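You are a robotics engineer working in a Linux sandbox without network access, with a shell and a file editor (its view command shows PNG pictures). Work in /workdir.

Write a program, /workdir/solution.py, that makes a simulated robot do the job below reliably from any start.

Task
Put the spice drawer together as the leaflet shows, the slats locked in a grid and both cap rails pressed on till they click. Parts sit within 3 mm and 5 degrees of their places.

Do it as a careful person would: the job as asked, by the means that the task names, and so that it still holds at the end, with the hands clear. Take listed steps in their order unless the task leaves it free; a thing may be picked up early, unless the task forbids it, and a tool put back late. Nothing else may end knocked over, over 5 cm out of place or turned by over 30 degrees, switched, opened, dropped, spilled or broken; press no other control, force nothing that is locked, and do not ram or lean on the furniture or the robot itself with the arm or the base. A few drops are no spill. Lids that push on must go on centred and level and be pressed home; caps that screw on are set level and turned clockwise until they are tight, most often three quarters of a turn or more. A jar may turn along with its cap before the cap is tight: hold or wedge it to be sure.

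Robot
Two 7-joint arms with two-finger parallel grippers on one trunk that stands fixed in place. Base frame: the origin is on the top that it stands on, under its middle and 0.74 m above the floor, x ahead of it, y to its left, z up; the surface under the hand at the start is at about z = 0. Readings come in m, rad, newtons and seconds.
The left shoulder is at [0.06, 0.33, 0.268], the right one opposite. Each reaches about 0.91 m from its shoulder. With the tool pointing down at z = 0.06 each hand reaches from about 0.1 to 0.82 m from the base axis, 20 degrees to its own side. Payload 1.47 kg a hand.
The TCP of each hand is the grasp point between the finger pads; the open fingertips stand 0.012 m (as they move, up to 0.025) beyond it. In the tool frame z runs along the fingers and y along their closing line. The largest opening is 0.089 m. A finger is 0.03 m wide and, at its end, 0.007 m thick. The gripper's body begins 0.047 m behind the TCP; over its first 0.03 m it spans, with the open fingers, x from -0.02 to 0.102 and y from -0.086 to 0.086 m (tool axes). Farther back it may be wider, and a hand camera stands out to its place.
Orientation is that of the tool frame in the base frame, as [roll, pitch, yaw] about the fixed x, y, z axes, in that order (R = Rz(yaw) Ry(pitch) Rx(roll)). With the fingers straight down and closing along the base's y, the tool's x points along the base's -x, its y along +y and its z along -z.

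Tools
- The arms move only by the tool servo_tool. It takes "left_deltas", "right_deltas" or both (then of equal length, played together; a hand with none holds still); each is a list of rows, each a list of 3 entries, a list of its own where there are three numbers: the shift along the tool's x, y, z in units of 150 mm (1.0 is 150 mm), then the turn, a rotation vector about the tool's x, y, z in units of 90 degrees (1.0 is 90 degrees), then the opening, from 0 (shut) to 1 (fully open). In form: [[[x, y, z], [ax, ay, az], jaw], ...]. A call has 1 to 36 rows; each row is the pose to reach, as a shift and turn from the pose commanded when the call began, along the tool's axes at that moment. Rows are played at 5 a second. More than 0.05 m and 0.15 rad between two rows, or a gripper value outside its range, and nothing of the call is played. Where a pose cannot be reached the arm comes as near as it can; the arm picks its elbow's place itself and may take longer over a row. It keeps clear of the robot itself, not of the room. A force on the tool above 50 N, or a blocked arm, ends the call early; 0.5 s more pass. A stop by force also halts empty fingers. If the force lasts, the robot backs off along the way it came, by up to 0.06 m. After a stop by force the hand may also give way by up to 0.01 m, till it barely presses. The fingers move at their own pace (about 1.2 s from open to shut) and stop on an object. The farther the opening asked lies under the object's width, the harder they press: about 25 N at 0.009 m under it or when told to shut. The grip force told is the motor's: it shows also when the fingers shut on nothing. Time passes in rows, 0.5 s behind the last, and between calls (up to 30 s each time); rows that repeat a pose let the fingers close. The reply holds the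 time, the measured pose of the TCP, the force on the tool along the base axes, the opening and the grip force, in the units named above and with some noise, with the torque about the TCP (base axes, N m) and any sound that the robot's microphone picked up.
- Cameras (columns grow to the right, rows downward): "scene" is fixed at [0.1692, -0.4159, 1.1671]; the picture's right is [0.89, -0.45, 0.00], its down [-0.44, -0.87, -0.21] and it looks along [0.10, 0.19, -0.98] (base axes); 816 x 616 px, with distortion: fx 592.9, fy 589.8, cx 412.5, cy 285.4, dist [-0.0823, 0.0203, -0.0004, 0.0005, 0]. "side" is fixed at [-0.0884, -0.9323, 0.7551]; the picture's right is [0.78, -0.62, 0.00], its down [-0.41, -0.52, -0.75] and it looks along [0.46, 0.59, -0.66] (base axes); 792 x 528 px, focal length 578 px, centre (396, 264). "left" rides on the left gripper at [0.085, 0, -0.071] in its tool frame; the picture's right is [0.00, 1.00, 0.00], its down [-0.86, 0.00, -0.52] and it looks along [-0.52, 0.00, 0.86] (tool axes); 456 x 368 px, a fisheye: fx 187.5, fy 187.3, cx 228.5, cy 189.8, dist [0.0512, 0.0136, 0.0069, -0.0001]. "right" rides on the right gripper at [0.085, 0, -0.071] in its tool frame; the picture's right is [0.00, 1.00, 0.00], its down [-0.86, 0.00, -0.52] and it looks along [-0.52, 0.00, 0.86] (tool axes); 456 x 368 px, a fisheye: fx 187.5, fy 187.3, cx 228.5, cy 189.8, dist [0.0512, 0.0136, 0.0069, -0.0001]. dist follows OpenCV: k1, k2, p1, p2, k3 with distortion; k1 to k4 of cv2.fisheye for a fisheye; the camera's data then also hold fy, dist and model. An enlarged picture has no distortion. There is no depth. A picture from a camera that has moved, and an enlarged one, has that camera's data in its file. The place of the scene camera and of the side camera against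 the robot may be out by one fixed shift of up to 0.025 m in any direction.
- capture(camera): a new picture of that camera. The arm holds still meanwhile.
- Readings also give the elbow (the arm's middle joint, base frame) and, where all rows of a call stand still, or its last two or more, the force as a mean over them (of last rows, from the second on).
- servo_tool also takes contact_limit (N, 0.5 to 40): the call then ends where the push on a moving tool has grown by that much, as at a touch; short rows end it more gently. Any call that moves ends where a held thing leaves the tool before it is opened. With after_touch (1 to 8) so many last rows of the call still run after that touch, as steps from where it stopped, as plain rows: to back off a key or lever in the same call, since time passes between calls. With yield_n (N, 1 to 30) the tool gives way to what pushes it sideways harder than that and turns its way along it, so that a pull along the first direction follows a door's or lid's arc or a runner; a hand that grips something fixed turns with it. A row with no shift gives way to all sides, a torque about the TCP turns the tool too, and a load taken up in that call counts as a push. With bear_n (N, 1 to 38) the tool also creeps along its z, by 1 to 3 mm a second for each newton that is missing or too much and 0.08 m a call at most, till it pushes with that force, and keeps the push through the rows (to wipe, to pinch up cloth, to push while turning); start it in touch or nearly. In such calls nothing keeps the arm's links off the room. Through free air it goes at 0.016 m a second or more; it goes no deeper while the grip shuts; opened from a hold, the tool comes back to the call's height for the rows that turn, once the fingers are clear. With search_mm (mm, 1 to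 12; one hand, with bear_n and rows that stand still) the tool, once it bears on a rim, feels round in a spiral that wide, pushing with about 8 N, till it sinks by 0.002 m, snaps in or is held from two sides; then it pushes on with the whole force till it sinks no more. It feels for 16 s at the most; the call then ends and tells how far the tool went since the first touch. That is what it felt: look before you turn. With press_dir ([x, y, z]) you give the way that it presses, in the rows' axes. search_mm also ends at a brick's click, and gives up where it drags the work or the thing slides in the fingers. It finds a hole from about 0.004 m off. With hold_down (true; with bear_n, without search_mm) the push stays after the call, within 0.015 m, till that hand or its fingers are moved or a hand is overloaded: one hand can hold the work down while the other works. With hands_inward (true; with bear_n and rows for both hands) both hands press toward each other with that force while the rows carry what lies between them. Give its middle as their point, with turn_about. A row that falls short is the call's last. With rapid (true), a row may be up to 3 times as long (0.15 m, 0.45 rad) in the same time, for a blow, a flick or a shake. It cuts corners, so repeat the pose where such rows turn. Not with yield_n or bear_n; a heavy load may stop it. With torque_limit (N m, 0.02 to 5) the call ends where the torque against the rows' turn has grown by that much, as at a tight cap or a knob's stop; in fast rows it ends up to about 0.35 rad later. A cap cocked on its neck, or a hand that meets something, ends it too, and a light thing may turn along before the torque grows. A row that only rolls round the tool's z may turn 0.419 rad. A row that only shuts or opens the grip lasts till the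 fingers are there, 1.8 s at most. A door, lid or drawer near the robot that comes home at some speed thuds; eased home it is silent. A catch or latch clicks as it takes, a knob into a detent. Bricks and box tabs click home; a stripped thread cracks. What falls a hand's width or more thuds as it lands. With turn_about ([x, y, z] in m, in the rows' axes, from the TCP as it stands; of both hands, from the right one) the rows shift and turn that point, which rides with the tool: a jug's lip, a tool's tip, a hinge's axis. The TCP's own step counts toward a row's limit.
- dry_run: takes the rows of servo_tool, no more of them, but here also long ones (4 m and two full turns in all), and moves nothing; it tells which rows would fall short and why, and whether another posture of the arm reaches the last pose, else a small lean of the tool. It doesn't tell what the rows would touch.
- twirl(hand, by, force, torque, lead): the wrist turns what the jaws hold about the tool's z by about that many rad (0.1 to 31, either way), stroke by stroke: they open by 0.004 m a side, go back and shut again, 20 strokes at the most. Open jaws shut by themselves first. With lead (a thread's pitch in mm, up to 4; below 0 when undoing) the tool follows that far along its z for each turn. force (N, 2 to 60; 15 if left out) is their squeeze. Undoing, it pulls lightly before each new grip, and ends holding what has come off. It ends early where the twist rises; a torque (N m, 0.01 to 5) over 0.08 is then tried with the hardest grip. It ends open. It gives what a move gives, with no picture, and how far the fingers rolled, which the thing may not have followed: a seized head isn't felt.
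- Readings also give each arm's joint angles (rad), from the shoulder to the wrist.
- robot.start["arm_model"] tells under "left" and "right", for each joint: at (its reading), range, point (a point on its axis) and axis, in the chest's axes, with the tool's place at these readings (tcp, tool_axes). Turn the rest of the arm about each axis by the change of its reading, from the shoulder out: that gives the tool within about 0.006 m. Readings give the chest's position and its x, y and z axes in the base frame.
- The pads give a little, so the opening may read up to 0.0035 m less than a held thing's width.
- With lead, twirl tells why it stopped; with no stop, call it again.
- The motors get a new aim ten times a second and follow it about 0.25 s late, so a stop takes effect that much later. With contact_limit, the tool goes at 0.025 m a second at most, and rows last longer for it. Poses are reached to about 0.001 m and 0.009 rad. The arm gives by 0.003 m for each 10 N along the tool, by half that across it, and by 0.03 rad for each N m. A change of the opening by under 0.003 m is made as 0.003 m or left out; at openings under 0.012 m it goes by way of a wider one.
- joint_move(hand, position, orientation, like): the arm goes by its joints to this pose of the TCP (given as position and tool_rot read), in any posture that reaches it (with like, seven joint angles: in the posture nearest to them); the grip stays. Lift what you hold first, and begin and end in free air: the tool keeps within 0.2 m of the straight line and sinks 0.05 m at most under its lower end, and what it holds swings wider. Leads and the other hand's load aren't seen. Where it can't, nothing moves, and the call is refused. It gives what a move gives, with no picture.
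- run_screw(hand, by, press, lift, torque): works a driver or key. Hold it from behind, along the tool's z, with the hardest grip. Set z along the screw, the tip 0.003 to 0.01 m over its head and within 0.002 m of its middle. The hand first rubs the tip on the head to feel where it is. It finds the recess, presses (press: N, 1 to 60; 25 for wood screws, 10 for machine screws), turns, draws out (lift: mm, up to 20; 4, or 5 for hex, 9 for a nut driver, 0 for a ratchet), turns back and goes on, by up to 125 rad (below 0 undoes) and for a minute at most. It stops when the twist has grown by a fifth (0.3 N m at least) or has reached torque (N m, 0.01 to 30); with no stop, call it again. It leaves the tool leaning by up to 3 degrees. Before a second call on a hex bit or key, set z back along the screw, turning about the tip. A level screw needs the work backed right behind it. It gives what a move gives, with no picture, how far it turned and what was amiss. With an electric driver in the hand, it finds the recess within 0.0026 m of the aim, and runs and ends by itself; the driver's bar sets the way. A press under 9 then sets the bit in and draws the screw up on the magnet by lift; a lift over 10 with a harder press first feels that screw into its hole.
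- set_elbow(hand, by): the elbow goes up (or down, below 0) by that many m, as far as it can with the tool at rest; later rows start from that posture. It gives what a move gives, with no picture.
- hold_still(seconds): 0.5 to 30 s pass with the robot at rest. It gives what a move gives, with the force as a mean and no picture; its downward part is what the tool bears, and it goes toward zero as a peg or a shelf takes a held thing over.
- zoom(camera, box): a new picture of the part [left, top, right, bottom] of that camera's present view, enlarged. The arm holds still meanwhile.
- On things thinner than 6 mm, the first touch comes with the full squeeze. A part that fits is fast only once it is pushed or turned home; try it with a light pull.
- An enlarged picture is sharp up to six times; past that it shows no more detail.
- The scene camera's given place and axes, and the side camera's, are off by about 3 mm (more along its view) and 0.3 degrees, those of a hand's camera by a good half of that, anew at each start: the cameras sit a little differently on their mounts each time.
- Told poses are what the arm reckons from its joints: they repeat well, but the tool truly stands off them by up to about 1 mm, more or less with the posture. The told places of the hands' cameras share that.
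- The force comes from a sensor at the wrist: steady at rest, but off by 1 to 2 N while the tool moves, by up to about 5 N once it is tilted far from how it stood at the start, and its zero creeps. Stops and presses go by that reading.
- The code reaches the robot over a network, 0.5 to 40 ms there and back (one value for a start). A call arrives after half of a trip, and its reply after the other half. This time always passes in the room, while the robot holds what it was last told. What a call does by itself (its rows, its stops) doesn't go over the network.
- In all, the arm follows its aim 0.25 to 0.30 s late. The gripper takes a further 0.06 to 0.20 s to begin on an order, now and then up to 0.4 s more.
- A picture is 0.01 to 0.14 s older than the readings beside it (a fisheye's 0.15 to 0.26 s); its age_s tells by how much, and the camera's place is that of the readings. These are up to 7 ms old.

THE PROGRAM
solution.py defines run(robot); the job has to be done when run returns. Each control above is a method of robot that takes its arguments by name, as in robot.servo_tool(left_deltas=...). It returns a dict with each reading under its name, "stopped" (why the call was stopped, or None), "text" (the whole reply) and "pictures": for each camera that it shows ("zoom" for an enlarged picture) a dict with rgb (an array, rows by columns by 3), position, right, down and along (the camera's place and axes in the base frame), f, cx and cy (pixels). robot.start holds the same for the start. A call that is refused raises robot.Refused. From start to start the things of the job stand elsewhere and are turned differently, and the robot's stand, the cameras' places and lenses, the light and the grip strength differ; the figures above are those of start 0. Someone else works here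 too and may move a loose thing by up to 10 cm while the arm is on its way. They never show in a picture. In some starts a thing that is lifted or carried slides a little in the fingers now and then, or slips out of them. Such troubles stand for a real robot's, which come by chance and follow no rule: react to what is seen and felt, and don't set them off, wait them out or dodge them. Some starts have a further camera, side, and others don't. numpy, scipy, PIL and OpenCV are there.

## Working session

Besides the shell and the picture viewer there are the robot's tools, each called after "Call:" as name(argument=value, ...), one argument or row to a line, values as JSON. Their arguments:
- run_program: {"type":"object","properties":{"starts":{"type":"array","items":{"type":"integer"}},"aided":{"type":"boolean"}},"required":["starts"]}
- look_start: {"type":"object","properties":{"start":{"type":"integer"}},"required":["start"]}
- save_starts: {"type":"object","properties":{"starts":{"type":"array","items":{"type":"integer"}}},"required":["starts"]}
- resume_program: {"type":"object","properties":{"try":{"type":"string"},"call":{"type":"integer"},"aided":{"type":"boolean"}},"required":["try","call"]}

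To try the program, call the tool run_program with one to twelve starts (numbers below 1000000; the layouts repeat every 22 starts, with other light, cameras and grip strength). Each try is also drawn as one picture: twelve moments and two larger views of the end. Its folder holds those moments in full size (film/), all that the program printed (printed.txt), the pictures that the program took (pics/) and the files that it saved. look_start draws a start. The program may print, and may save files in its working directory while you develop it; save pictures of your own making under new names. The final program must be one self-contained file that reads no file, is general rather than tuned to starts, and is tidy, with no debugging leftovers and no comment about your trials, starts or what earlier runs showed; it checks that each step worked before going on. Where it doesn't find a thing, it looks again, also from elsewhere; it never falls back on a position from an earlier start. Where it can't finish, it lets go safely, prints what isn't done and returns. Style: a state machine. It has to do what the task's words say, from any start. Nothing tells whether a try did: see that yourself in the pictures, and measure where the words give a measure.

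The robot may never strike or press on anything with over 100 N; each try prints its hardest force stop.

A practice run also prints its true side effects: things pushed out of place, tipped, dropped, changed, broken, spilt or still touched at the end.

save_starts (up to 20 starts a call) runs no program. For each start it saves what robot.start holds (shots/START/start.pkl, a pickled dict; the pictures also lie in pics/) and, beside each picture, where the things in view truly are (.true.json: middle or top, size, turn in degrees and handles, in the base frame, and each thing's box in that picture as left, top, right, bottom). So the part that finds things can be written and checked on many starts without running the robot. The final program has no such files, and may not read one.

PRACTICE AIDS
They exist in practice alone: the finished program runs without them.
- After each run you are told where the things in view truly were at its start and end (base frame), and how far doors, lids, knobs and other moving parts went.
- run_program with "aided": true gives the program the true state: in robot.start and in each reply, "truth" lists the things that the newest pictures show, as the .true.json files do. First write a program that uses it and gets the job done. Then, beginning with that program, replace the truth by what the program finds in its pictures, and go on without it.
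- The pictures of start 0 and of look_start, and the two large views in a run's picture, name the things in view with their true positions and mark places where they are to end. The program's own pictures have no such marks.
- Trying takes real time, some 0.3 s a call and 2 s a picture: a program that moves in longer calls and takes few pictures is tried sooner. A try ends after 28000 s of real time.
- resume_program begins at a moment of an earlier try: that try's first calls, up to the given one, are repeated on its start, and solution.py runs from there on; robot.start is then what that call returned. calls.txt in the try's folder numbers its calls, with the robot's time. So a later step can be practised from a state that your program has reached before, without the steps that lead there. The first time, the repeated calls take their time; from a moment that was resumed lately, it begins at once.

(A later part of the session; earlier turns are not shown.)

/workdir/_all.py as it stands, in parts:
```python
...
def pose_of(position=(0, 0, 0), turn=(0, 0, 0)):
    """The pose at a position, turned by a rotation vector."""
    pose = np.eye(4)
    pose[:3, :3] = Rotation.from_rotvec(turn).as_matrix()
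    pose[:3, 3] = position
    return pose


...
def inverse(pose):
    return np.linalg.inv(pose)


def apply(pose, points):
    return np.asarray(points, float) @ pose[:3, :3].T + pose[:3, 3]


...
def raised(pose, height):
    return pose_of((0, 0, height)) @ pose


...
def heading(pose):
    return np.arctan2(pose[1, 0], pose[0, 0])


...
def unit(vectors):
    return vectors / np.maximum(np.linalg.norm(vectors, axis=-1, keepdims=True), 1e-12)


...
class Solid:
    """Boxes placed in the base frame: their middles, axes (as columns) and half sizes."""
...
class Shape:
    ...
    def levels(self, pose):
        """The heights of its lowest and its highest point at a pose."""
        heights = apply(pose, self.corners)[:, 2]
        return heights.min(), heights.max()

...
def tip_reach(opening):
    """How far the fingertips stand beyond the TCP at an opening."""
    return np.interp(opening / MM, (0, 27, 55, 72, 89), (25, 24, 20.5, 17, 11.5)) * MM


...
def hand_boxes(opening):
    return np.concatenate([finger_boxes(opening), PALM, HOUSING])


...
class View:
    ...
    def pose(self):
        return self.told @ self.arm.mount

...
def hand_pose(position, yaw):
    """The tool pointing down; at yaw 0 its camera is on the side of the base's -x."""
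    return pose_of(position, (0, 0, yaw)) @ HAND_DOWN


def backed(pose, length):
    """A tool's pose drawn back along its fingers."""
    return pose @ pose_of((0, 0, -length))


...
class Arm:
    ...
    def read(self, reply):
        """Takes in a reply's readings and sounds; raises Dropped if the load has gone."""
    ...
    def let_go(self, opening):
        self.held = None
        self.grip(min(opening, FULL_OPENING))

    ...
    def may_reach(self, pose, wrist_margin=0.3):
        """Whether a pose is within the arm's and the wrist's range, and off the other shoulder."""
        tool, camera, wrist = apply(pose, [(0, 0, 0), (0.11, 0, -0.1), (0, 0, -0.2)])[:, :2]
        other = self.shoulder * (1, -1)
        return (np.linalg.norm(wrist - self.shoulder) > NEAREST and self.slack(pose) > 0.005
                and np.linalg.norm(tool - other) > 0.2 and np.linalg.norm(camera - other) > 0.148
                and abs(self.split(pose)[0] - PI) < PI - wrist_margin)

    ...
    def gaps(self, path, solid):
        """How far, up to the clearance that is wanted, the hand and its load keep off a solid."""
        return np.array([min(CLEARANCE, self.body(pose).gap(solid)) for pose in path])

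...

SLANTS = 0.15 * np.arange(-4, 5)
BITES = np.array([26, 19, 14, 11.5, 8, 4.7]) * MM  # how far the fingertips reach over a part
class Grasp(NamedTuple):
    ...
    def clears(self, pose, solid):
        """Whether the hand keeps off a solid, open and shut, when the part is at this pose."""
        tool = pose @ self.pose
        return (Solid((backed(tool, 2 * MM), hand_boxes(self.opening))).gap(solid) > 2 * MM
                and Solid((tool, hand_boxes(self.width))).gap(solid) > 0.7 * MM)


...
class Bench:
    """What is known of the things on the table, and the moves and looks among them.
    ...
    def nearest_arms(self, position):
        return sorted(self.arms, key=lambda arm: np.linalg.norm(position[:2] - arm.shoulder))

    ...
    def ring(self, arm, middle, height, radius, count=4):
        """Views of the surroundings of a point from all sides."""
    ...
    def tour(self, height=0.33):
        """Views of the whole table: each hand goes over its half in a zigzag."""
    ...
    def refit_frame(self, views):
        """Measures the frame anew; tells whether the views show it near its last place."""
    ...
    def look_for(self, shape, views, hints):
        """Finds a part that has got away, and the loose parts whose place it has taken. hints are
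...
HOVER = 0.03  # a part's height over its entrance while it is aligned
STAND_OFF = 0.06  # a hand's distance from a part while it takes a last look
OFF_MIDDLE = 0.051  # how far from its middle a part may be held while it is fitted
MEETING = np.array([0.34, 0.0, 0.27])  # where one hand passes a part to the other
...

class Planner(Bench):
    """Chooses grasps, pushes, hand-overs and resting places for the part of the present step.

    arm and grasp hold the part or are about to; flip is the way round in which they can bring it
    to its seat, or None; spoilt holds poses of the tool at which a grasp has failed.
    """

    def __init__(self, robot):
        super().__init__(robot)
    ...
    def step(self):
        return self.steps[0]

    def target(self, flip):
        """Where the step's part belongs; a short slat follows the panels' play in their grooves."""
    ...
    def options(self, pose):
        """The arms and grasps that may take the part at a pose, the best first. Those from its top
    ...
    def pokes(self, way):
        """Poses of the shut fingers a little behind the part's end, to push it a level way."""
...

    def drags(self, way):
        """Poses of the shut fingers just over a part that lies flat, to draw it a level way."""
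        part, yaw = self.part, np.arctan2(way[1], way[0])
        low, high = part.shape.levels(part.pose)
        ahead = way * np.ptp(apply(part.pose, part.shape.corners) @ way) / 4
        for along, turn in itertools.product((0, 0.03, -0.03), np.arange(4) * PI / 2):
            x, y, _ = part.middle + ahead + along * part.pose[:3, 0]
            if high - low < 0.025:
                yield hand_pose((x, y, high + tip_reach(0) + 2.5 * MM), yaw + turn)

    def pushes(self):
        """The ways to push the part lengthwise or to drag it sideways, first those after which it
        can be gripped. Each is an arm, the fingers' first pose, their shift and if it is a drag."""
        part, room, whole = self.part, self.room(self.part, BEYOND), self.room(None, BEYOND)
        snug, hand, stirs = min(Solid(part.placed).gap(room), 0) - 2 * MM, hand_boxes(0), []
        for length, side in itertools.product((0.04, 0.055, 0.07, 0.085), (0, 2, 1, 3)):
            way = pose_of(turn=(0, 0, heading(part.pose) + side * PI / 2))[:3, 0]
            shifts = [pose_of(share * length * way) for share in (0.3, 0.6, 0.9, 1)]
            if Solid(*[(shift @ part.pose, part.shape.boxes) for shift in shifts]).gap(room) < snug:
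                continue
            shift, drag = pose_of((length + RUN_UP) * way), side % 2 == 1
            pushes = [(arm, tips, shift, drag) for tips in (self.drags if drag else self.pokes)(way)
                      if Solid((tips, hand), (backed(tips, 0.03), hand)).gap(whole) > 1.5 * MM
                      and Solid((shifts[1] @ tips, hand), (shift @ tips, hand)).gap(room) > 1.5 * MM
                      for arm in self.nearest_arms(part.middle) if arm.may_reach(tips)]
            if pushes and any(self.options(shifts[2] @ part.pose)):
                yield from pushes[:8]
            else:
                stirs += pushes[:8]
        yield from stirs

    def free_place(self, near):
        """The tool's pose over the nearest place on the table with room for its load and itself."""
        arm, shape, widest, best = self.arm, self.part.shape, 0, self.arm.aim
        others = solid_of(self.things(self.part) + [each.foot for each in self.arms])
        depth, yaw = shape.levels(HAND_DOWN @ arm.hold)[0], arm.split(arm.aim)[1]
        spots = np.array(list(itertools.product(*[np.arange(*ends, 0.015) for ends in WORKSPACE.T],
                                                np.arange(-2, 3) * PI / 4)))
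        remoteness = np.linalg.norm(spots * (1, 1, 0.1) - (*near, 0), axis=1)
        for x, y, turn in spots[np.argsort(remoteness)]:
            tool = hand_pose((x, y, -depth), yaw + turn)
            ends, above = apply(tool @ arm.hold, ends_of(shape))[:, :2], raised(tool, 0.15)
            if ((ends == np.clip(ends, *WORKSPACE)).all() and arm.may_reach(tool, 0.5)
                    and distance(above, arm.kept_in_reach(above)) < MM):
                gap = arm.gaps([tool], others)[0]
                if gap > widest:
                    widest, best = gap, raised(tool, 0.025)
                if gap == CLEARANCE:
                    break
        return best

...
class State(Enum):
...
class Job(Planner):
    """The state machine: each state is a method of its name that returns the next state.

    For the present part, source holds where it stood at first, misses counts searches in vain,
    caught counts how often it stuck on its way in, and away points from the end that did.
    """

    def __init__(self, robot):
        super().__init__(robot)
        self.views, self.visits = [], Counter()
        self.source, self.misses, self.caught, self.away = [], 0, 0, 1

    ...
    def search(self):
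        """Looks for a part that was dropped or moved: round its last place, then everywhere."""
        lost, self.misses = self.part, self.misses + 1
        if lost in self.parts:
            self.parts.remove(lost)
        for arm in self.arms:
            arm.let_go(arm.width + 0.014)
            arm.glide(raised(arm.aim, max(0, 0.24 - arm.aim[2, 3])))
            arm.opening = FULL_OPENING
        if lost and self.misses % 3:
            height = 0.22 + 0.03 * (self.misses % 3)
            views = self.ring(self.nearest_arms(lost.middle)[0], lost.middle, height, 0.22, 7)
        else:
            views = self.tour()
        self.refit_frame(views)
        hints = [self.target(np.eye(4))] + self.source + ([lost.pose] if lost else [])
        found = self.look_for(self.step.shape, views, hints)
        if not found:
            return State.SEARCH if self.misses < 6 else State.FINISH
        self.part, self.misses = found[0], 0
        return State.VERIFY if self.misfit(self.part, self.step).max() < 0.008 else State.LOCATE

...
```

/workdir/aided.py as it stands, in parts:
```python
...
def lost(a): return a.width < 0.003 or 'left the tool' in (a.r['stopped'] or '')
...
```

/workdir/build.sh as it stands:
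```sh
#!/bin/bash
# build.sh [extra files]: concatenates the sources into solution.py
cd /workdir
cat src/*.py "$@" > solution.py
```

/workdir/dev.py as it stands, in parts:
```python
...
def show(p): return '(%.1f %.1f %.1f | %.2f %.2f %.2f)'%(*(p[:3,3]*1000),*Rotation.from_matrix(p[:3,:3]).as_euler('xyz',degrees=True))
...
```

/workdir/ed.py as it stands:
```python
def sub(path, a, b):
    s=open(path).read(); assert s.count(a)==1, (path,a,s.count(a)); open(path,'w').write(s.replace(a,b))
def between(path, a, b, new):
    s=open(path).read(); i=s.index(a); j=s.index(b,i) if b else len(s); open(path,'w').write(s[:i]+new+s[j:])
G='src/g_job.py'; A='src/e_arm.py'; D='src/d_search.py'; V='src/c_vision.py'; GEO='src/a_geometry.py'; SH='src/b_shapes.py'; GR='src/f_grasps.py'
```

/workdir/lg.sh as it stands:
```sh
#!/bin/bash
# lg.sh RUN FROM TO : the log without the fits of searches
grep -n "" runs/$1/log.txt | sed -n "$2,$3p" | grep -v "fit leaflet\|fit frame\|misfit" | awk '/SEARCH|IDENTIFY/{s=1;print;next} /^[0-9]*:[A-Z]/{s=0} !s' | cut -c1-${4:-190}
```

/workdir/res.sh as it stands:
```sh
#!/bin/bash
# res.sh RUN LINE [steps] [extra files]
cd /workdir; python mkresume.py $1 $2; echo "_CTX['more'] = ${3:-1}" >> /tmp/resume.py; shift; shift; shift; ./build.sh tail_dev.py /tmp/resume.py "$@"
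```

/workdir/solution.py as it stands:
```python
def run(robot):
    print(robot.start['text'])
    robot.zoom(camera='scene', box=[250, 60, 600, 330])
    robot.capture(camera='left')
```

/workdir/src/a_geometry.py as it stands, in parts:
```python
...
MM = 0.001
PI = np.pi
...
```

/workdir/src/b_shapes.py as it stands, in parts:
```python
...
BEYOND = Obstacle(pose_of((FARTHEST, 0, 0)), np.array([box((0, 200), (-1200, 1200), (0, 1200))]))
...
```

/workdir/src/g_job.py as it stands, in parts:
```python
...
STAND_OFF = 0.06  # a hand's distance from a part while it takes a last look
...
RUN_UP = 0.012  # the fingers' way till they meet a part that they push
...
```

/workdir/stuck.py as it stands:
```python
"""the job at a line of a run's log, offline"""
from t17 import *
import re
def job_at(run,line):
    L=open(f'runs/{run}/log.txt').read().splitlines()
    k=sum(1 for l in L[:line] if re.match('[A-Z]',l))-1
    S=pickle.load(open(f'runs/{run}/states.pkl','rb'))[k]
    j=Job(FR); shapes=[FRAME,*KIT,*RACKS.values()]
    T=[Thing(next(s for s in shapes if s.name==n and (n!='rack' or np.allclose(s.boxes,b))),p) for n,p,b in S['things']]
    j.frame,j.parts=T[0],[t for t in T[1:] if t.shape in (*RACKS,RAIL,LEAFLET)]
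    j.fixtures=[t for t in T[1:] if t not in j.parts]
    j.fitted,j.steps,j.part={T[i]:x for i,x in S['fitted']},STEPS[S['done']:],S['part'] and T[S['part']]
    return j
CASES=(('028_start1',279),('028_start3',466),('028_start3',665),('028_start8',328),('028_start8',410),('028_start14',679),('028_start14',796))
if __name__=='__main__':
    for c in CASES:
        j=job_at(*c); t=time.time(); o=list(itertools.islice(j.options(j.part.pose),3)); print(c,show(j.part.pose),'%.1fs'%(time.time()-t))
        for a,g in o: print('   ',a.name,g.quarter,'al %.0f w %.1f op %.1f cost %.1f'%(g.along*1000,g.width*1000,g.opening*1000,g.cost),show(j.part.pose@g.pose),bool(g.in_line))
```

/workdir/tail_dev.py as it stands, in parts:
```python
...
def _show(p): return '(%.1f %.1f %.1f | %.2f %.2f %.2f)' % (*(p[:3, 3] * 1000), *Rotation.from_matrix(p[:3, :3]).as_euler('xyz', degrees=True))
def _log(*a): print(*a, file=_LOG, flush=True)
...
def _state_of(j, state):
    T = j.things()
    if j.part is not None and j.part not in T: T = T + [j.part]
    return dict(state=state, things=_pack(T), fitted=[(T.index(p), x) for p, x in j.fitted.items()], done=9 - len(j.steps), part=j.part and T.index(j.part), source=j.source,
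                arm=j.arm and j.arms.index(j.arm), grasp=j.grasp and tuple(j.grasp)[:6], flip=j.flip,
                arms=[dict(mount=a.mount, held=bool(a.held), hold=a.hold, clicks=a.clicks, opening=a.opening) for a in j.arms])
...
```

View /workdir/v/a.png

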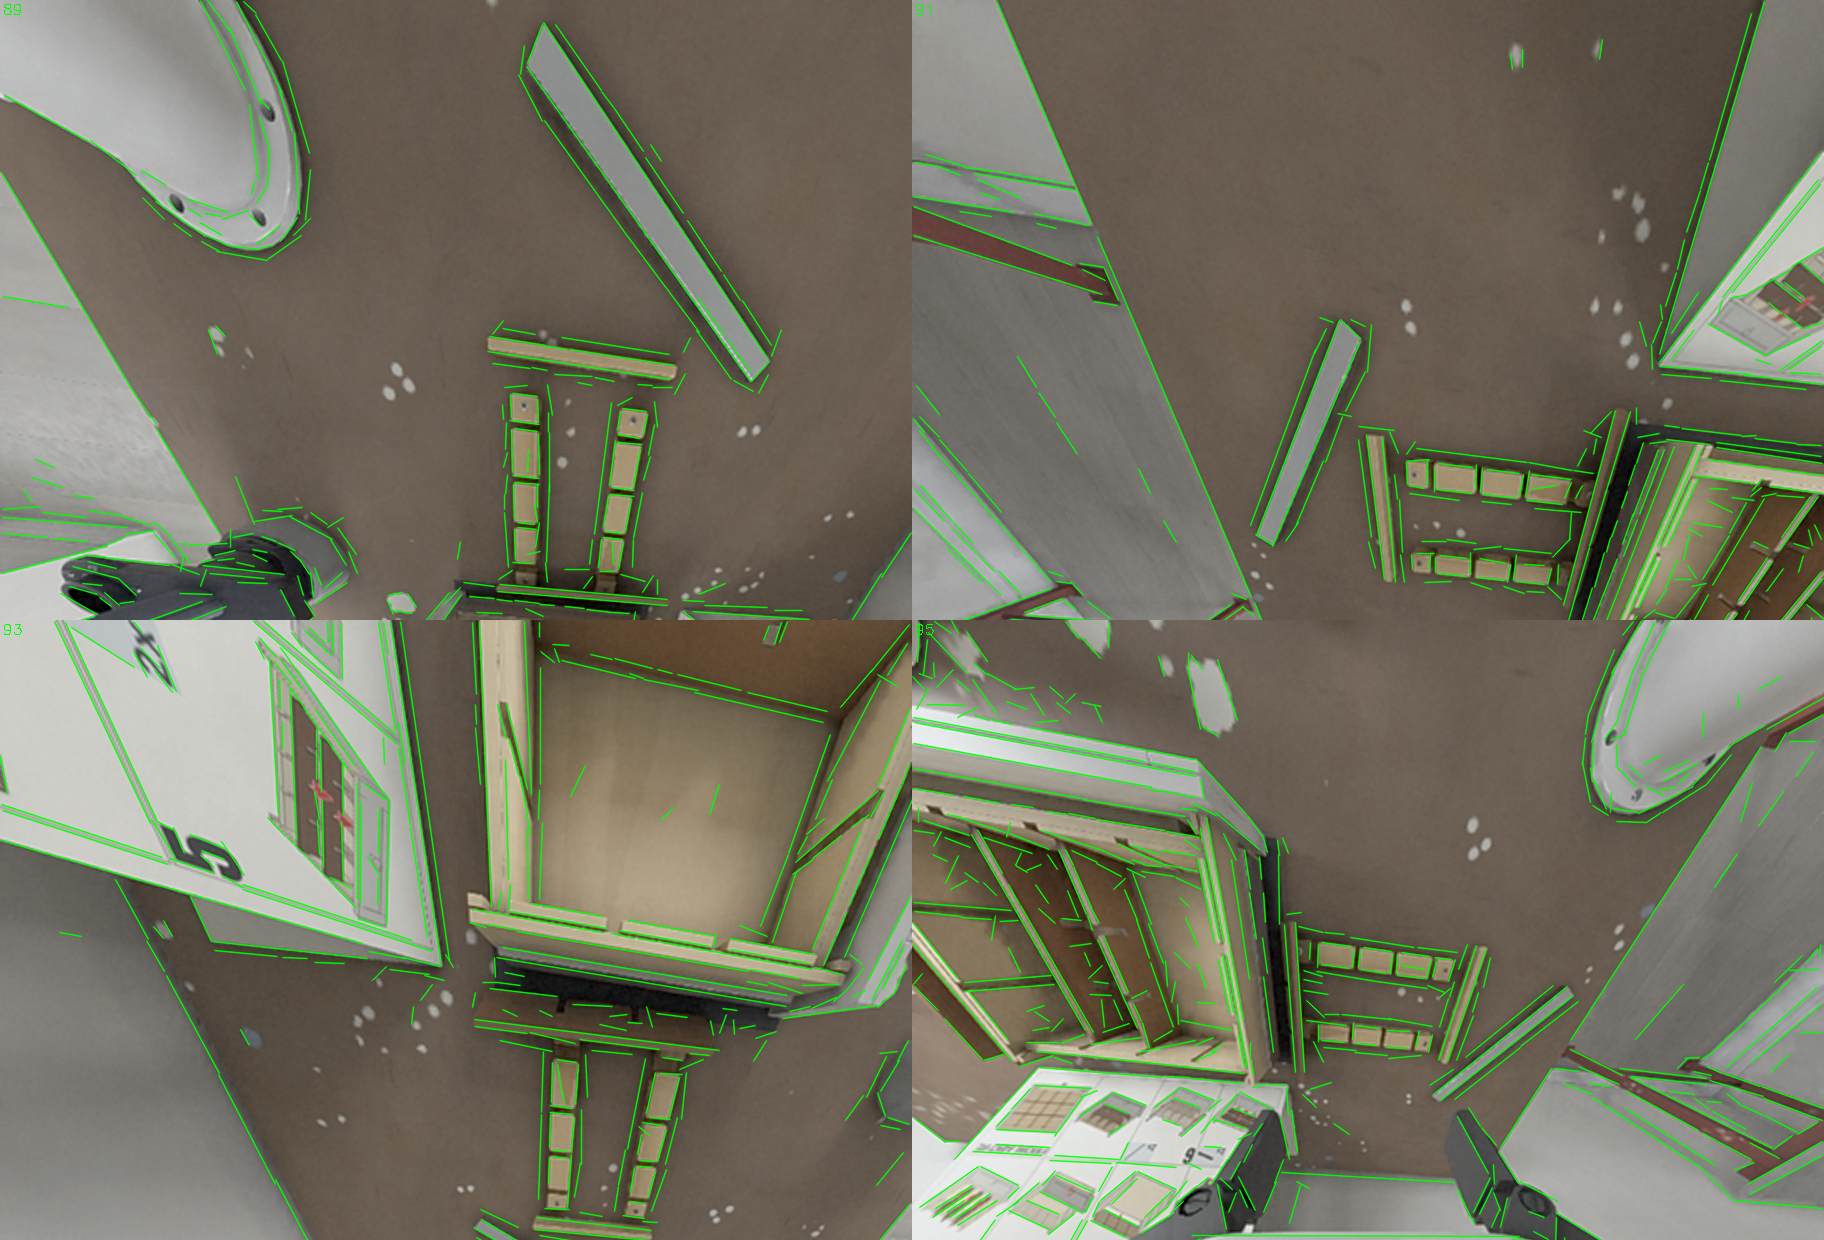

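```bash
cd /workdir && ./lg.sh 048_start18 717 900 200 | head -50; grep -n "fit cap rail" runs/048_start18/log.txt | sed -n '/^7[3-9][0-9]\|^8/p' | awk '$0 ~ /sup 0\.[5-9]/' | cut -c1-150 | head -20
```

```text
717:CHOOSE [the left cap rail] call 916 t=1870 cpu=220
718:LOCATE [the left cap rail] call 916 t=1870 cpu=220
719:    fit cap rail v194-194 (340.4 325.9 -0.3 | -0.00 0.03 -172.78) step [ 0.4  0.1 -0.3 -0.   0.5  0.7] sup 0.96 end 0.68 n 129 ev 78
720:PICK [the left cap rail] call 921 t=1882 cpu=220
721:    grasp left q 0 along -10 open 42 w 18.0 (-10.0 0.0 26.8 | 180.00 0.00 180.00)
722:ALIGN [the left cap rail] call 927 t=1892 cpu=221
723:    FORCED DROP 21 25 (346.0 -16.1 139.8 | 0.02 -0.08 -178.97)
724:    ! left heard: thud
725:    ** Dropped ['(324.3 -68.9 166.0 | 179.97 0.29 -0.17)', '(280.4 -559.8 329.8 | 179.91 0.17 0.23)']
726:SEARCH [the left cap rail] call 929 t=1899 cpu=221
742:LOCATE [the left cap rail] call 952 t=1944 cpu=230
743:DISLODGE [the left cap rail] call 952 t=1944 cpu=238
744:SEARCH [the left cap rail] call 952 t=1944 cpu=240
758:LOCATE [the left cap rail] call 972 t=1991 cpu=249
759:DISLODGE [the left cap rail] call 972 t=1991 cpu=257
760:SEARCH [the left cap rail] call 972 t=1991 cpu=259
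774:LOCATE [the left cap rail] call 992 t=2039 cpu=267
775:DISLODGE [the left cap rail] call 992 t=2039 cpu=275
776:SEARCH [the left cap rail] call 992 t=2039 cpu=277
790:LOCATE [the left cap rail] call 1012 t=2085 cpu=286
791:DISLODGE [the left cap rail] call 1012 t=2085 cpu=294
792:FINISH [the left cap rail] call 1012 t=2085 cpu=295
730:    fit cap rail v195-201 (314.9 -35.5 81.1 | 90.39 0.18 -0.37) step [ 0.2 -1.9 -2.2 15.2 -0.6  0.2] sup 0.54 end 0.55 n 1655 ev 317
732:    fit cap rail v195-201 (314.9 -49.9 80.2 | -92.25 0.18 -0.38) step [  0.3   3.    1.8 -30.9   0.9  -0.2] sup 0.53 end 0.54 n 1555 ev 281
735:    fit cap rail v195-201 (350.7 -6.7 16.7 | 97.02 0.23 -0.93) step [  4.4   2.8   0.  -73.8   3.7  12.8] sup 0.59 end 0.38 n 1847 ev 439
736:    fit cap rail v195-201 (343.8 -6.5 16.9 | 96.70 0.04 -0.93) step [-2.5  0.2 -0.  -5.6  0.5  3.2] sup 0.59 end 0.31 n 1843 ev 440
738:    fit cap rail v195-201 (343.8 -21.0 13.9 | -83.16 -0.07 -0.88) step [ 0.3  1.2 -0.7  2.3 -1.  -1.8] sup 0.61 end 0.44 n 1326 ev 345
739:    fit cap rail v195-201 (345.5 -15.3 2.8 | -4.32 0.13 -1.03) step [   1.9   -2.    -6.1 -192.4    1.4   -1.8] sup 0.86 end 0.72 n 1130 ev 572
740:    fit cap rail v195-201 (345.8 -14.5 1.5 | -0.01 0.20 -1.03) step [ 0.3 -0.3 -1.3 -0.2  1.2 -0.1] sup 0.82 end 0.77 n 1112 ev 517
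748:    fit cap rail v202-208 (314.9 -35.8 81.1 | 88.97 -0.06 -0.29) step [  0.1  -1.7  -1.9 -15.4  -0.8  -0.3] sup 0.53 end 0.55 n 1705 ev 307
750:    fit cap rail v202-208 (314.8 -50.0 80.4 | -92.55 -0.03 -0.30) step [  0.1   2.8   1.7 -41.9   1.    0.7] sup 0.54 end 0.58 n 1555 ev 290
752:    fit cap rail v202-208 (345.9 -15.8 1.7 | -6.24 0.29 -1.04) step [   0.2   -0.5    0.1 -108.7    1.7   -0.1] sup 0.88 end 0.81 n 1138 ev 606
753:    fit cap rail v202-208 (346.0 -6.8 5.1 | 80.15 0.22 -1.01) step [ -0.   -2.3  -1.6 -63.1   0.3   1.2] sup 0.65 end 0.75 n 1258 ev 377
755:    fit cap rail v202-208 (346.7 -21.5 11.7 | -84.99 0.17 -0.98) step [  0.9  -3.7   0.1 196.3  -1.1  -2.2] sup 0.59 end 0.42 n 1310 ev 313
756:    fit cap rail v202-208 (345.9 -14.5 1.5 | -0.01 0.31 -1.03) step [ 0.  -0.2 -0.1 -0.2  0.3  0.2] sup 0.82 end 0.78 n 1120 ev 525
764:    fit cap rail v209-215 (314.8 -35.6 81.4 | 88.60 -0.03 -0.28) step [ 0.  -1.7 -2.  -8.7 -1.  -1. ] sup 0.53 end 0.51 n 1687 ev 304
766:    fit cap rail v209-215 (314.8 -49.8 80.8 | -92.74 -0.03 -0.31) step [  0.1   2.9   1.8 -32.2   1.4   1. ] sup 0.54 end 0.55 n 1555 ev 292
768:    fit cap rail v209-215 (345.8 -15.6 2.0 | -6.33 0.27 -1.05) step [  -0.1   -0.4    0.5 -110.4   -0.7   -0.3] sup 0.89 end 0.82 n 1137 ev 610
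769:    fit cap rail v209-215 (346.1 -6.7 5.4 | 79.87 0.22 -1.02) step [  0.   -2.2  -1.6 -66.2   0.3   0.8] sup 0.65 end 0.75 n 1256 ev 380
771:    fit cap rail v209-215 (344.7 -21.3 12.2 | -84.90 0.15 -0.96) step [ -1.1  -3.9   0.1 199.6  -1.5  -2. ] sup 0.61 end 0.44 n 1353 ev 353
772:    fit cap rail v209-215 (345.9 -14.3 1.8 | -0.01 0.29 -1.04) step [ 0.  -0.2 -0.1 -0.2  0.4  0.1] sup 0.82 end 0.79 n 1121 ev 530
780:    fit cap rail v216-222 (314.8 -35.9 81.5 | 87.50 0.10 -0.31) step [  0.2  -1.6  -1.6 -46.5  -0.5  -0. ] sup 0.57 end 0.48 n 1909 ev 420
```

View /workdir/runs/048_start18/film/11_2112s.png

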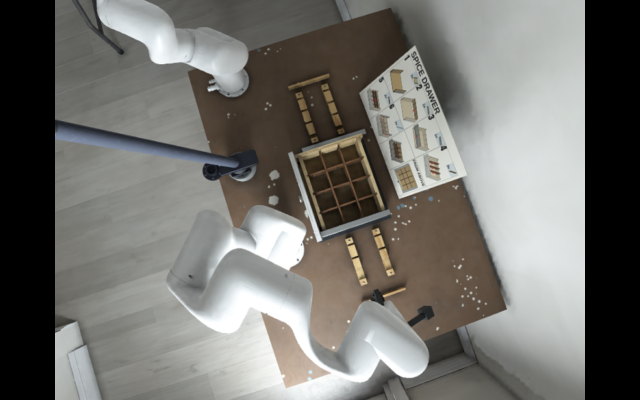

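```bash
cd /workdir && cp -r src src_bak9 && grep -n "STAND_OFF =" -r src && python - <<'EOF'
from ed import *
sub(GR,'''        """Whether the hand keeps off a solid, open and shut, when the part is at this pose."""
        tool = pose @ self.pose
        return (Solid((backed(tool, 2 * MM), hand_boxes(self.opening))).gap(solid) > 2 * MM
                and Solid((tool, hand_boxes(self.width))).gap(solid) > 0.7 * MM)
''','''        """Whether the hand keeps off a solid, on its way in and shut, with the part at a pose."""
        tool, hand = pose @ self.pose, hand_boxes(self.opening)
        return (all(Solid((backed(tool, way), hand)).gap(solid) > 2 * MM
                    for way in np.linspace(2 * MM, STAND_OFF, 4))
                and Solid((tool, hand_boxes(self.width))).gap(solid) > 0.7 * MM)
''')
sub(G,'''STAND_OFF = 0.06  # a hand's distance from a part while it takes a last look
''','')
sub(GR,'''SLANTS = ''','''STAND_OFF = 0.06  # a hand's distance from a part while it takes a last look
SLANTS = ''')
sub(G,'''                gap = arm.gaps([tool], others)[0]
                if gap > widest:
                    widest, best = gap, raised(tool, 0.025)
''','''                descent = [raised(tool, height) for height in np.arange(0, 0.3, 0.04)]
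                gap = arm.gaps([tool], others)[0]
                gap = arm.gaps(descent, others).min() if gap > widest else gap
                if gap > widest:
                    widest, best = gap, raised(tool, 0.05)
''')
between(G,'    def drags(self, way):','    def free_place','''    def drags(self, way):
        """Poses of the shut fingers just over a part that lies flat, to draw it a level way."""
        part, yaw = self.part, np.arctan2(way[1], way[0])
        low, high = part.shape.levels(part.pose)
        ahead = way * np.ptp(apply(part.pose, part.shape.corners) @ way) / 4
        length = part.pose[:3, 0]
        for aside, along, turn in itertools.product(
                (0, 0.011, -0.011), sorted(np.arange(-5, 6) * 0.03, key=abs), range(4)):
            offset = ahead + along * length + aside * np.cross(way, (0, 0, 1))
            x, y, _ = part.middle + offset
            if high - low < 0.025 and abs(offset @ length) < part.shape.high[0] - 0.02:
                yield hand_pose((x, y, high + tip_reach(0) + 2.5 * MM), yaw + turn * PI / 2)

    def pushes(self):
        """The ways to push the part lengthwise or to drag it, first those that lead to where it can
        be gripped. Each is an arm, the fingers' first pose, their shift and if it is a drag."""
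        part, room, whole = self.part, self.room(self.part, BEYOND), self.room(None, BEYOND)
        snug, hand, stirs = min(Solid(part.placed).gap(room), 0) - 2 * MM, hand_boxes(0), []
        for length, side in itertools.product((0.04, 0.055, 0.07, 0.085, 0.12, 0.16), (0, 2, 1, 3)):
            way = pose_of(turn=(0, 0, heading(part.pose) + side * PI / 2))[:3, 0]
            shifts = [pose_of(share * length * way) for share in (0.3, 0.6, 0.9, 1)]
            if Solid(*[(shift @ part.pose, part.shape.boxes) for shift in shifts]).gap(room) < snug:
                continue
            half = pose_of(((length if length < 0.1 else 0.035) + RUN_UP) * way / 2)
            starts = ([(tips, False) for tips in self.pokes(way) if side % 2 == 0]
                      + [(tips, True) for tips in self.drags(way)])
            pushes = [(arm, tips, half @ half, drag) for tips, drag in starts
                      if Solid((tips, hand), (backed(tips, 0.03), hand)).gap(whole) > 1.5 * MM
                      and Solid((half @ tips, hand), (half @ half @ tips, hand)).gap(room) > 1.5 * MM
                      for arm in self.nearest_arms(part.middle) if arm.may_reach(tips)]
            if pushes and any(self.options(shifts[2] @ part.pose)):
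                yield from pushes[:8]
            else:
                stirs += pushes[:8]
        yield from stirs

''')
EOF
cat > t40.py <<'EOF'
from stuck import *
for c in (('048_start18',743),)+CASES:
    j=job_at(*c); t=time.time(); o=list(itertools.islice(j.options(j.part.pose),2)); print(c,show(j.part.pose),len(o),'%.1fs'%(time.time()-t))
    for a,g in o[:1]: print('   ',a.name,g.quarter,'al %.0f w %.1f op %.1f cost %.1f'%(g.along*1000,g.width*1000,g.opening*1000,g.cost),show(j.part.pose@g.pose),bool(g.in_line))
    if not o:
        t=time.time()
        for a,tips,shift,drag in itertools.islice(j.pushes(),2): print('    push',a.name,show(tips),np.round(shift[:3,3]*1000),drag,'%.1fs'%(time.time()-t))
EOF
python t40.py
```

```text
src/g_job.py:218:STAND_OFF = 0.06  # a hand's distance from a part while it takes a last look
('048_start18', 743) (345.8 -14.5 1.5 | -0.01 0.20 -1.03) 0 10.4s
    push right (406.0 -4.6 43.4 | 180.00 0.00 88.97) [-97.   2.   0.] True 13.2s
    push left (406.0 -4.6 43.4 | 180.00 0.00 88.97) [-97.   2.   0.] True 13.2s
('028_start1', 279) (342.5 12.0 34.7 | -125.62 -0.44 179.97) 2 4.0s
    left 2 al -70 w 10.6 op 34.6 cost 12.4 (412.6 15.9 43.3 | 142.80 0.44 -0.03) True
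('028_start3', 466) (341.0 -380.9 31.9 | -121.43 -0.49 0.09) 0 8.8s
    push right (186.9 -371.9 39.6 | 154.22 0.00 -89.91) [52.  0.  0.] False 2.8s
    push right (186.9 -371.9 39.6 | -154.22 0.00 90.09) [52.  0.  0.] False 2.8s
('028_start3', 665) (374.8 -374.2 25.2 | 113.21 -0.49 179.90) 2 3.2s
    right 2 al -70 w 10.6 op 22.6 cost 12.9 (444.8 -380.1 32.8 | -130.40 0.49 -0.10) True
('028_start8', 328) (336.1 53.6 26.0 | -90.00 0.16 179.65) 2 1.7s
    left 1 al -80 w 53.4 op 77.4 cost 13.2 (415.9 28.4 33.5 | 162.81 -0.16 -0.35) False
('028_start8', 410) (315.6 -105.4 38.8 | -89.98 15.49 0.68) 0 4.5s
('028_start14', 679) (324.2 -415.5 20.0 | 90.00 0.06 173.46) 0 3.5s
    push right (174.2 -371.1 34.3 | 154.22 0.00 -96.54) [52. -6.  0.] False 5.2s
    push right (172.9 -382.0 34.3 | 154.22 0.00 -96.54) [52. -6.  0.] False 5.2s
('028_start14', 796) (283.7 -411.5 19.6 | -90.00 -0.41 -6.45) 2 1.7s
    right 1 al 130 w 54.3 op 60.3 cost 14.9 (415.5 -401.4 35.2 | -171.40 -0.41 -6.45) False
```

```bash
cd /workdir && python - <<'EOF'
from ed import *
between(G,'        for length, side in itertools.product((0.04, 0.055, 0.07, 0.085, 0.12','            if pushes and any','''        for length, side in itertools.product((0.04, 0.055, 0.07, 0.085, 0.12, 0.16), (0, 2, 1, 3)):
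            way = pose_of(turn=(0, 0, heading(part.pose) + side * PI / 2))[:3, 0]
            if swept(part.pose, part.shape.boxes, length * way).gap(room) < snug:
                continue
            stroke = ((length if length < 0.1 else 0.03) + RUN_UP) * way
            starts = ([(tips, False) for tips in self.pokes(way) if side % 2 == 0]
                      + [(tips, True) for tips in self.drags(way)])
            pushes = [(arm, tips, pose_of(stroke), drag) for tips, drag in starts
                      if Solid((tips, hand), (backed(tips, 0.03), hand)).gap(whole) > 1.5 * MM
                      and swept(tips, hand, stroke).gap(room) > 1.5 * MM
                      for arm in self.nearest_arms(part.middle) if arm.may_reach(tips)]
''')
sub(G,"any(self.options(shifts[2] @ part.pose))","any(self.options(pose_of(0.9 * length * way) @ part.pose))")
sub(G,'''class Planner(Bench):''','''def swept(pose, boxes, shift):
    """What some boxes take up as they are shifted from a pose."""
    return Solid(*[(pose_of(share * shift) @ pose, boxes) for share in (0.25, 0.5, 0.75, 1)])


class Planner(Bench):''')
sub(G,'''        if lost and self.misses % 3:
            height = 0.22 + 0.03 * (self.misses % 3)
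            views = self.ring(self.nearest_arms(lost.middle)[0], lost.middle, height, 0.22, 7)
        else:
            views = self.tour()
        self.refit_frame(views)
        hints = [self.target(np.eye(4))] + self.source + ([lost.pose] if lost else [])
        found = self.look_for(self.step.shape, views, hints)
        if not found:
            return State.SEARCH if self.misses < 6 else State.FINISH
''','''        if self.misses == 1 and lost:
            self.trail.append(lost.pose)
        if self.trail and self.misses % 3:
            spot = self.trail[max(-len(self.trail), -1 - self.misses // 3)][:3, 3]
            spot = spot + 0.1 * unit(self.frame.middle - spot) * (self.misses % 3 - 1)
            views = self.ring(self.nearest_arms(spot)[0], spot, 0.25, 0.22, 7)
        else:
            views = self.tour()
        self.refit_frame(views)
        hints = [self.target(np.eye(4))] + self.trail[:1] + self.trail[1:][-1:]
        found = self.look_for(self.step.shape, views, hints)
        if not found:
            return State.SEARCH if self.misses < 9 else State.FINISH
''')
sub(G,'''        """Looks for a part that was dropped or moved: round its last place, then everywhere."""''',
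'''        """Looks for a part that was dropped or moved: round its last place, round a spot nearer
        to the frame, then everywhere; and so on with the places that it had before."""''')
sub(G,"For the present part, source holds where it stood at first, misses counts searches in vain,","For the present part, trail holds the poses that it has had, misses counts searches in vain,")
import re
s=open(G).read(); print(re.findall(r'.*self\.source.*',s)); open(G,'w').write(s.replace('self.source','self.trail'))
s=open('tail_dev.py').read(); open('tail_dev.py','w').write(s.replace('j.source','j.trail'))
EOF
python t40.py 2>&1 | head -4; grep -n "source" stuck.py mkresume.py
```

```text
['        self.source, self.misses, self.caught, self.away = [], 0, 0, 1', '        self.source = [self.part.pose] if self.part else []', '                self.source = [spare.pose]']
('048_start18', 743) (345.8 -14.5 1.5 | -0.01 0.20 -1.03) 0 10.7s
    push right (346.0 -3.5 43.4 | 180.00 0.00 88.97) [-42.   1.   0.] True 5.3s
    push left (346.0 -3.5 43.4 | 180.00 0.00 88.97) [-42.   1.   0.] True 5.3s
('028_start1', 279) (342.5 12.0 34.7 | -125.62 -0.44 179.97) 2 4.1s
mkresume.py:13:    S=dict(state=heads[k][1].split()[0],things=T,fitted=[(i,np.linalg.inv(F)@t[1]) for i,t in enumerate(T) if i and t[0] not in('rack','batten','leaflet') and np.linalg.norm(t[1][:2,3]-F[:2,3])<0.15],done=done,part=len(T)-1,source=[P[0][1]],arm=None,grasp=None,flip=None,
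```

```bash
cd /workdir && python - <<'EOF'
from ed import *
sub(G,'''        hints = [self.target(np.eye(4))] + self.trail[:1] + self.trail[1:][-1:]
        found = self.look_for(self.step.shape, views, hints)
''','''        found = self.look_for(self.step.shape, views, [self.target(np.eye(4))] + self.trail)
''')
sub(G,'''            spot = self.trail[max(-len(self.trail), -1 - self.misses // 3)][:3, 3]
            spot = spot + 0.1 * unit(self.frame.middle - spot) * (self.misses % 3 - 1)
            views = self.ring(self.nearest_arms(spot)[0], spot, 0.25, 0.22, 7)
''','''            spot, again = self.trail[-1 - self.misses // 3:][0][:3, 3], self.misses % 3 - 1
            spot = spot + 0.1 * again * unit(self.frame.middle - spot)
            views = self.ring(self.nearest_arms(spot)[0], spot, 0.25 + 0.03 * again, 0.22, 7)
''')
EOF
grep -n -A4 "^def unit" src/a_geometry.py; ./res.sh 048_start18 742 1
```

```text
91:def unit(vectors):
92-    return vectors / np.maximum(np.linalg.norm(vectors, axis=-1, keepdims=True), 1e-12)
93-
94-
95-def box(x, y, z):
LOCATE [the left cap rail] call 952 t=1944 cpu=230
```

Call:
resume_program(
  try="048_start18",
  call=952,
)

```text
start 18: the program ran to its end; ended at 2421 s after 212 calls; force stops 6, the hardest at 71 N; side effects: none; picture: runs/050_start18/film.png
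truly, at the start (base frame, m): drawer back panel middle [0.33, 0.025, 0.04], turned 180.0 degrees; spice drawer front middle [0.33, -0.499, 0.055], turned 0.0 degrees; short divider slat middle [0.33, 0.078, 0.032], turned 0.0 degrees; short divider slat middle [0.33, 0.126, 0.032], turned 0.0 degrees; short divider slat middle [0.33, 0.174, 0.032], turned 0.0 degrees; long divider slat middle [0.33, -0.385, 0.032], turned 0.0 degrees; long divider slat middle [0.33, -0.433, 0.032], turned 0.0 degrees; cap rail middle [0.341, 0.326, 0.007], turned 97.0 degrees; cap rail middle [0.336, -0.685, 0.007], turned -114.0 degrees; drawer leaflet middle [0.593, -0.079, 0.133], turned -90.0 degrees; drawer frame middle [0.315, -0.18, 0.046], turned -90.0 degrees
truly, at the end (base frame, m): drawer back panel middle [0.412, -0.166, 0.043], turned 87.0 degrees; spice drawer front middle [0.181, -0.155, 0.058], turned -93.0 degrees; short divider slat middle [0.328, 0.071, 0.026], turned 31.0 degrees; short divider slat middle [0.307, -0.161, 0.035], turned -3.0 degrees; short divider slat middle [0.329, -0.073, 0.049], turned -3.0 degrees; long divider slat middle [0.362, -0.163, 0.066], turned 88.0 degrees; long divider slat middle [0.271, -0.161, 0.088], turned 85.0 degrees; cap rail middle [0.472, 0.201, 0.007], turned -14.0 degrees; cap rail middle [0.316, -0.336, 0.011], turned 90.0 degrees
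Not done: the left cap rail
extra {'locate': -6, 'search': 1, 'pick': -7, 'align': 3, 'hand_over': 2, 'insert': -2, 'restage': 1} t=2421 cpu=65
```

```bash
cd /workdir && cat > tail_gap.py <<'EOF'


# ================= a rail dropped into the gap beside the frame (development only)
STEPS[:] = [STEPS[0], STEPS[1], STEPS[8]]
_move = Bench.move
def _move2(self, arm, goal):
    if not (_CTX['state'] == 'align' and arm.held and self.step.shape is RAIL and not _CTX.get('gap')):
        return _move(self, arm, goal)
    _CTX['gap'] = True
    rng = np.random.default_rng(int(arm.robot.start['pictures']['left']['rgb'].sum()))
    place = pose_of((rng.uniform(-0.01, 0.035), 0.027, 0.0)) @ self.target(self.flip)
    _move(self, arm, raised(place, 0.01) @ inverse(arm.hold))
    _log('    FORCED DROP', _show(arm.held.pose))
    arm.let_go(arm.width + 0.012)
    raise Dropped
Bench.move = _move2
EOF
./build.sh tail_dev.py tail_gap.py
```

```text
(no output)
```

Call:
run_program(
  starts=[18,19,20,21],
)

```text
start 18: the program ran to its end; ended at 475 s after 221 calls; force stops 0; side effects: none; picture: runs/051_start18/film.png
truly, at the start (base frame, m): drawer back panel middle [0.33, 0.025, 0.04], turned 180.0 degrees; spice drawer front middle [0.33, -0.499, 0.055], turned 0.0 degrees; short divider slat middle [0.33, 0.078, 0.032], turned 0.0 degrees; short divider slat middle [0.33, 0.126, 0.032], turned 0.0 degrees; short divider slat middle [0.33, 0.174, 0.032], turned 0.0 degrees; long divider slat middle [0.33, -0.385, 0.032], turned 0.0 degrees; long divider slat middle [0.33, -0.433, 0.032], turned 0.0 degrees; cap rail middle [0.341, 0.326, 0.007], turned 97.0 degrees; cap rail middle [0.336, -0.685, 0.007], turned -114.0 degrees; drawer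 leaflet middle [0.593, -0.079, 0.133], turned -90.0 degrees; drawer frame middle [0.315, -0.18, 0.046], turned -90.0 degrees
truly, at the end (base frame, m): drawer back panel middle [0.419, -0.18, 0.043], turned 90.0 degrees; spice drawer front middle [0.188, -0.18, 0.058], turned -90.0 degrees; short divider slat middle [0.33, 0.078, 0.032], turned 0.0 degrees; short divider slat middle [0.33, 0.126, 0.032], turned 0.0 degrees; short divider slat middle [0.33, 0.174, 0.032], turned 0.0 degrees; long divider slat middle [0.33, -0.385, 0.032], turned 0.0 degrees; long divider slat middle [0.33, -0.433, 0.032], turned 0.0 degrees; cap rail middle [0.304, -0.014, 0.008], turned 89.0 degrees; cap rail middle [0.315, -0.042, 0.086], turned -90.0 degrees
The drawer is assembled.
extra {'choose': -6, 'locate': -4, 'pick': -5, 'align': -5, 'insert': -6, 'verify': -6, 'DROPPED': 1, 'search': 1, 'dislodge': 1, 'press': -1} t=475 cpu=63

start 19: the program ran to its end; ended at 558 s after 253 calls; force stops 0; side effects: none; picture: runs/051_start19/film.png
truly, at the start (base frame, m): drawer back panel middle [0.33, 0.025, 0.04], turned 180.0 degrees; spice drawer front middle [0.33, -0.499, 0.055], turned 0.0 degrees; short divider slat middle [0.33, 0.078, 0.032], turned 0.0 degrees; short divider slat middle [0.33, 0.126, 0.032], turned 0.0 degrees; short divider slat middle [0.33, 0.174, 0.032], turned 0.0 degrees; long divider slat middle [0.33, -0.385, 0.032], turned 0.0 degrees; long divider slat middle [0.33, -0.433, 0.032], turned 0.0 degrees; cap rail middle [0.345, 0.309, 0.007], turned -128.0 degrees; cap rail middle [0.415, -0.616, 0.007], turned -58.0 degrees; drawer leaflet middle [0.597, -0.149, 0.133], turned -85.0 degrees; drawer frame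 middle [0.315, -0.18, 0.046], turned -90.0 degrees
truly, at the end (base frame, m): drawer back panel middle [0.419, -0.18, 0.043], turned 90.0 degrees; spice drawer front middle [0.188, -0.18, 0.058], turned -90.0 degrees; short divider slat middle [0.33, 0.078, 0.032], turned 0.0 degrees; short divider slat middle [0.33, 0.126, 0.032], turned 0.0 degrees; short divider slat middle [0.33, 0.174, 0.032], turned 0.0 degrees; long divider slat middle [0.33, -0.385, 0.032], turned 0.0 degrees; long divider slat middle [0.33, -0.433, 0.032], turned 0.0 degrees; cap rail middle [0.325, -0.013, 0.009], turned 89.0 degrees; cap rail middle [0.315, -0.042, 0.086], turned 90.0 degrees
The drawer is assembled.
extra {'survey': 1, 'identify': 1, 'choose': -6, 'locate': -4, 'pick': -5, 'align': -5, 'insert': -6, 'verify': -6, 'DROPPED': 1, 'search': 1, 'dislodge': 1, 'press': -1} t=558 cpu=95

start 20: the program ran to its end; ended at 444 s after 214 calls; force stops 0; side effects: none; picture: runs/051_start20/film.png
truly, at the start (base frame, m): drawer back panel middle [0.33, 0.025, 0.04], turned -180.0 degrees; spice drawer front middle [0.33, -0.499, 0.055], turned 0.0 degrees; short divider slat middle [0.33, 0.078, 0.032], turned 0.0 degrees; short divider slat middle [0.33, 0.126, 0.032], turned 0.0 degrees; short divider slat middle [0.33, 0.174, 0.032], turned 0.0 degrees; long divider slat middle [0.33, -0.385, 0.032], turned 0.0 degrees; long divider slat middle [0.33, -0.433, 0.032], turned 0.0 degrees; cap rail middle [0.363, 0.276, 0.007], turned -82.0 degrees; cap rail middle [0.273, -0.646, 0.007], turned 81.0 degrees; drawer leaflet middle [0.604, -0.161, 0.133], turned -87.0 degrees; drawer frame middle [0.315, -0.18, 0.046], turned -90.0 degrees
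truly, at the end (base frame, m): drawer back panel middle [0.419, -0.179, 0.043], turned 90.0 degrees; spice drawer front middle [0.188, -0.18, 0.058], turned -90.0 degrees; short divider slat middle [0.33, 0.078, 0.032], turned 0.0 degrees; short divider slat middle [0.33, 0.126, 0.032], turned 0.0 degrees; short divider slat middle [0.33, 0.174, 0.032], turned 0.0 degrees; long divider slat middle [0.33, -0.385, 0.032], turned 0.0 degrees; long divider slat middle [0.33, -0.433, 0.032], turned 0.0 degrees; cap rail middle [0.315, -0.042, 0.086], turned -90.0 degrees; cap rail middle [0.273, -0.646, 0.007], turned 81.0 degrees
The drawer is assembled.
extra {'choose': -6, 'locate': -5, 'pick': -5, 'align': -5, 'insert': -6, 'verify': -6, 'DROPPED': 1, 'search': 1, 'press': -1} t=444 cpu=64

start 21: the program ran to its end; ended at 468 s after 218 calls; force stops 0; side effects: none; picture: runs/051_start21/film.png
truly, at the start (base frame, m): drawer back panel middle [0.33, 0.025, 0.04], turned -180.0 degrees; spice drawer front middle [0.33, -0.499, 0.055], turned 0.0 degrees; short divider slat middle [0.33, 0.078, 0.032], turned 0.0 degrees; short divider slat middle [0.33, 0.126, 0.032], turned 0.0 degrees; short divider slat middle [0.33, 0.174, 0.032], turned 0.0 degrees; long divider slat middle [0.33, -0.385, 0.032], turned 0.0 degrees; long divider slat middle [0.33, -0.433, 0.032], turned 0.0 degrees; cap rail middle [0.363, 0.26, 0.007], turned -105.0 degrees; cap rail middle [0.416, -0.572, 0.007], turned 85.0 degrees; drawer leaflet middle [0.608, -0.187, 0.133], turned -87.0 degrees; drawer frame middle [0.315, -0.18, 0.046], turned -90.0 degrees
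truly, at the end (base frame, m): drawer back panel middle [0.42, -0.18, 0.043], turned 90.0 degrees; spice drawer front middle [0.188, -0.179, 0.058], turned -90.0 degrees; short divider slat middle [0.33, 0.078, 0.032], turned 0.0 degrees; short divider slat middle [0.33, 0.126, 0.032], turned 0.0 degrees; short divider slat middle [0.33, 0.174, 0.032], turned 0.0 degrees; long divider slat middle [0.33, -0.385, 0.032], turned 0.0 degrees; long divider slat middle [0.33, -0.433, 0.032], turned 0.0 degrees; cap rail middle [0.336, -0.013, 0.008], turned -88.0 degrees; cap rail middle [0.315, -0.042, 0.086], turned 90.0 degrees
The drawer is assembled.
extra {'choose': -6, 'locate': -4, 'pick': -5, 'align': -5, 'insert': -6, 'verify': -6, 'DROPPED': 1, 'search': 1, 'dislodge': 1, 'press': -1} t=468 cpu=65
```

```bash
cd /workdir && sed -i 's/STEPS\[:\] = .*/STEPS[:] = [STEPS[0], STEPS[1], STEPS[7], STEPS[8]]/; s/self.step.shape is RAIL and not/len(self.steps) == 1 and not/; s/rng.uniform(-0.01, 0.035)/rng.uniform(-0.005, 0.035)/' tail_gap.py && ./build.sh tail_dev.py tail_gap.py
```

```text
(no output)
```

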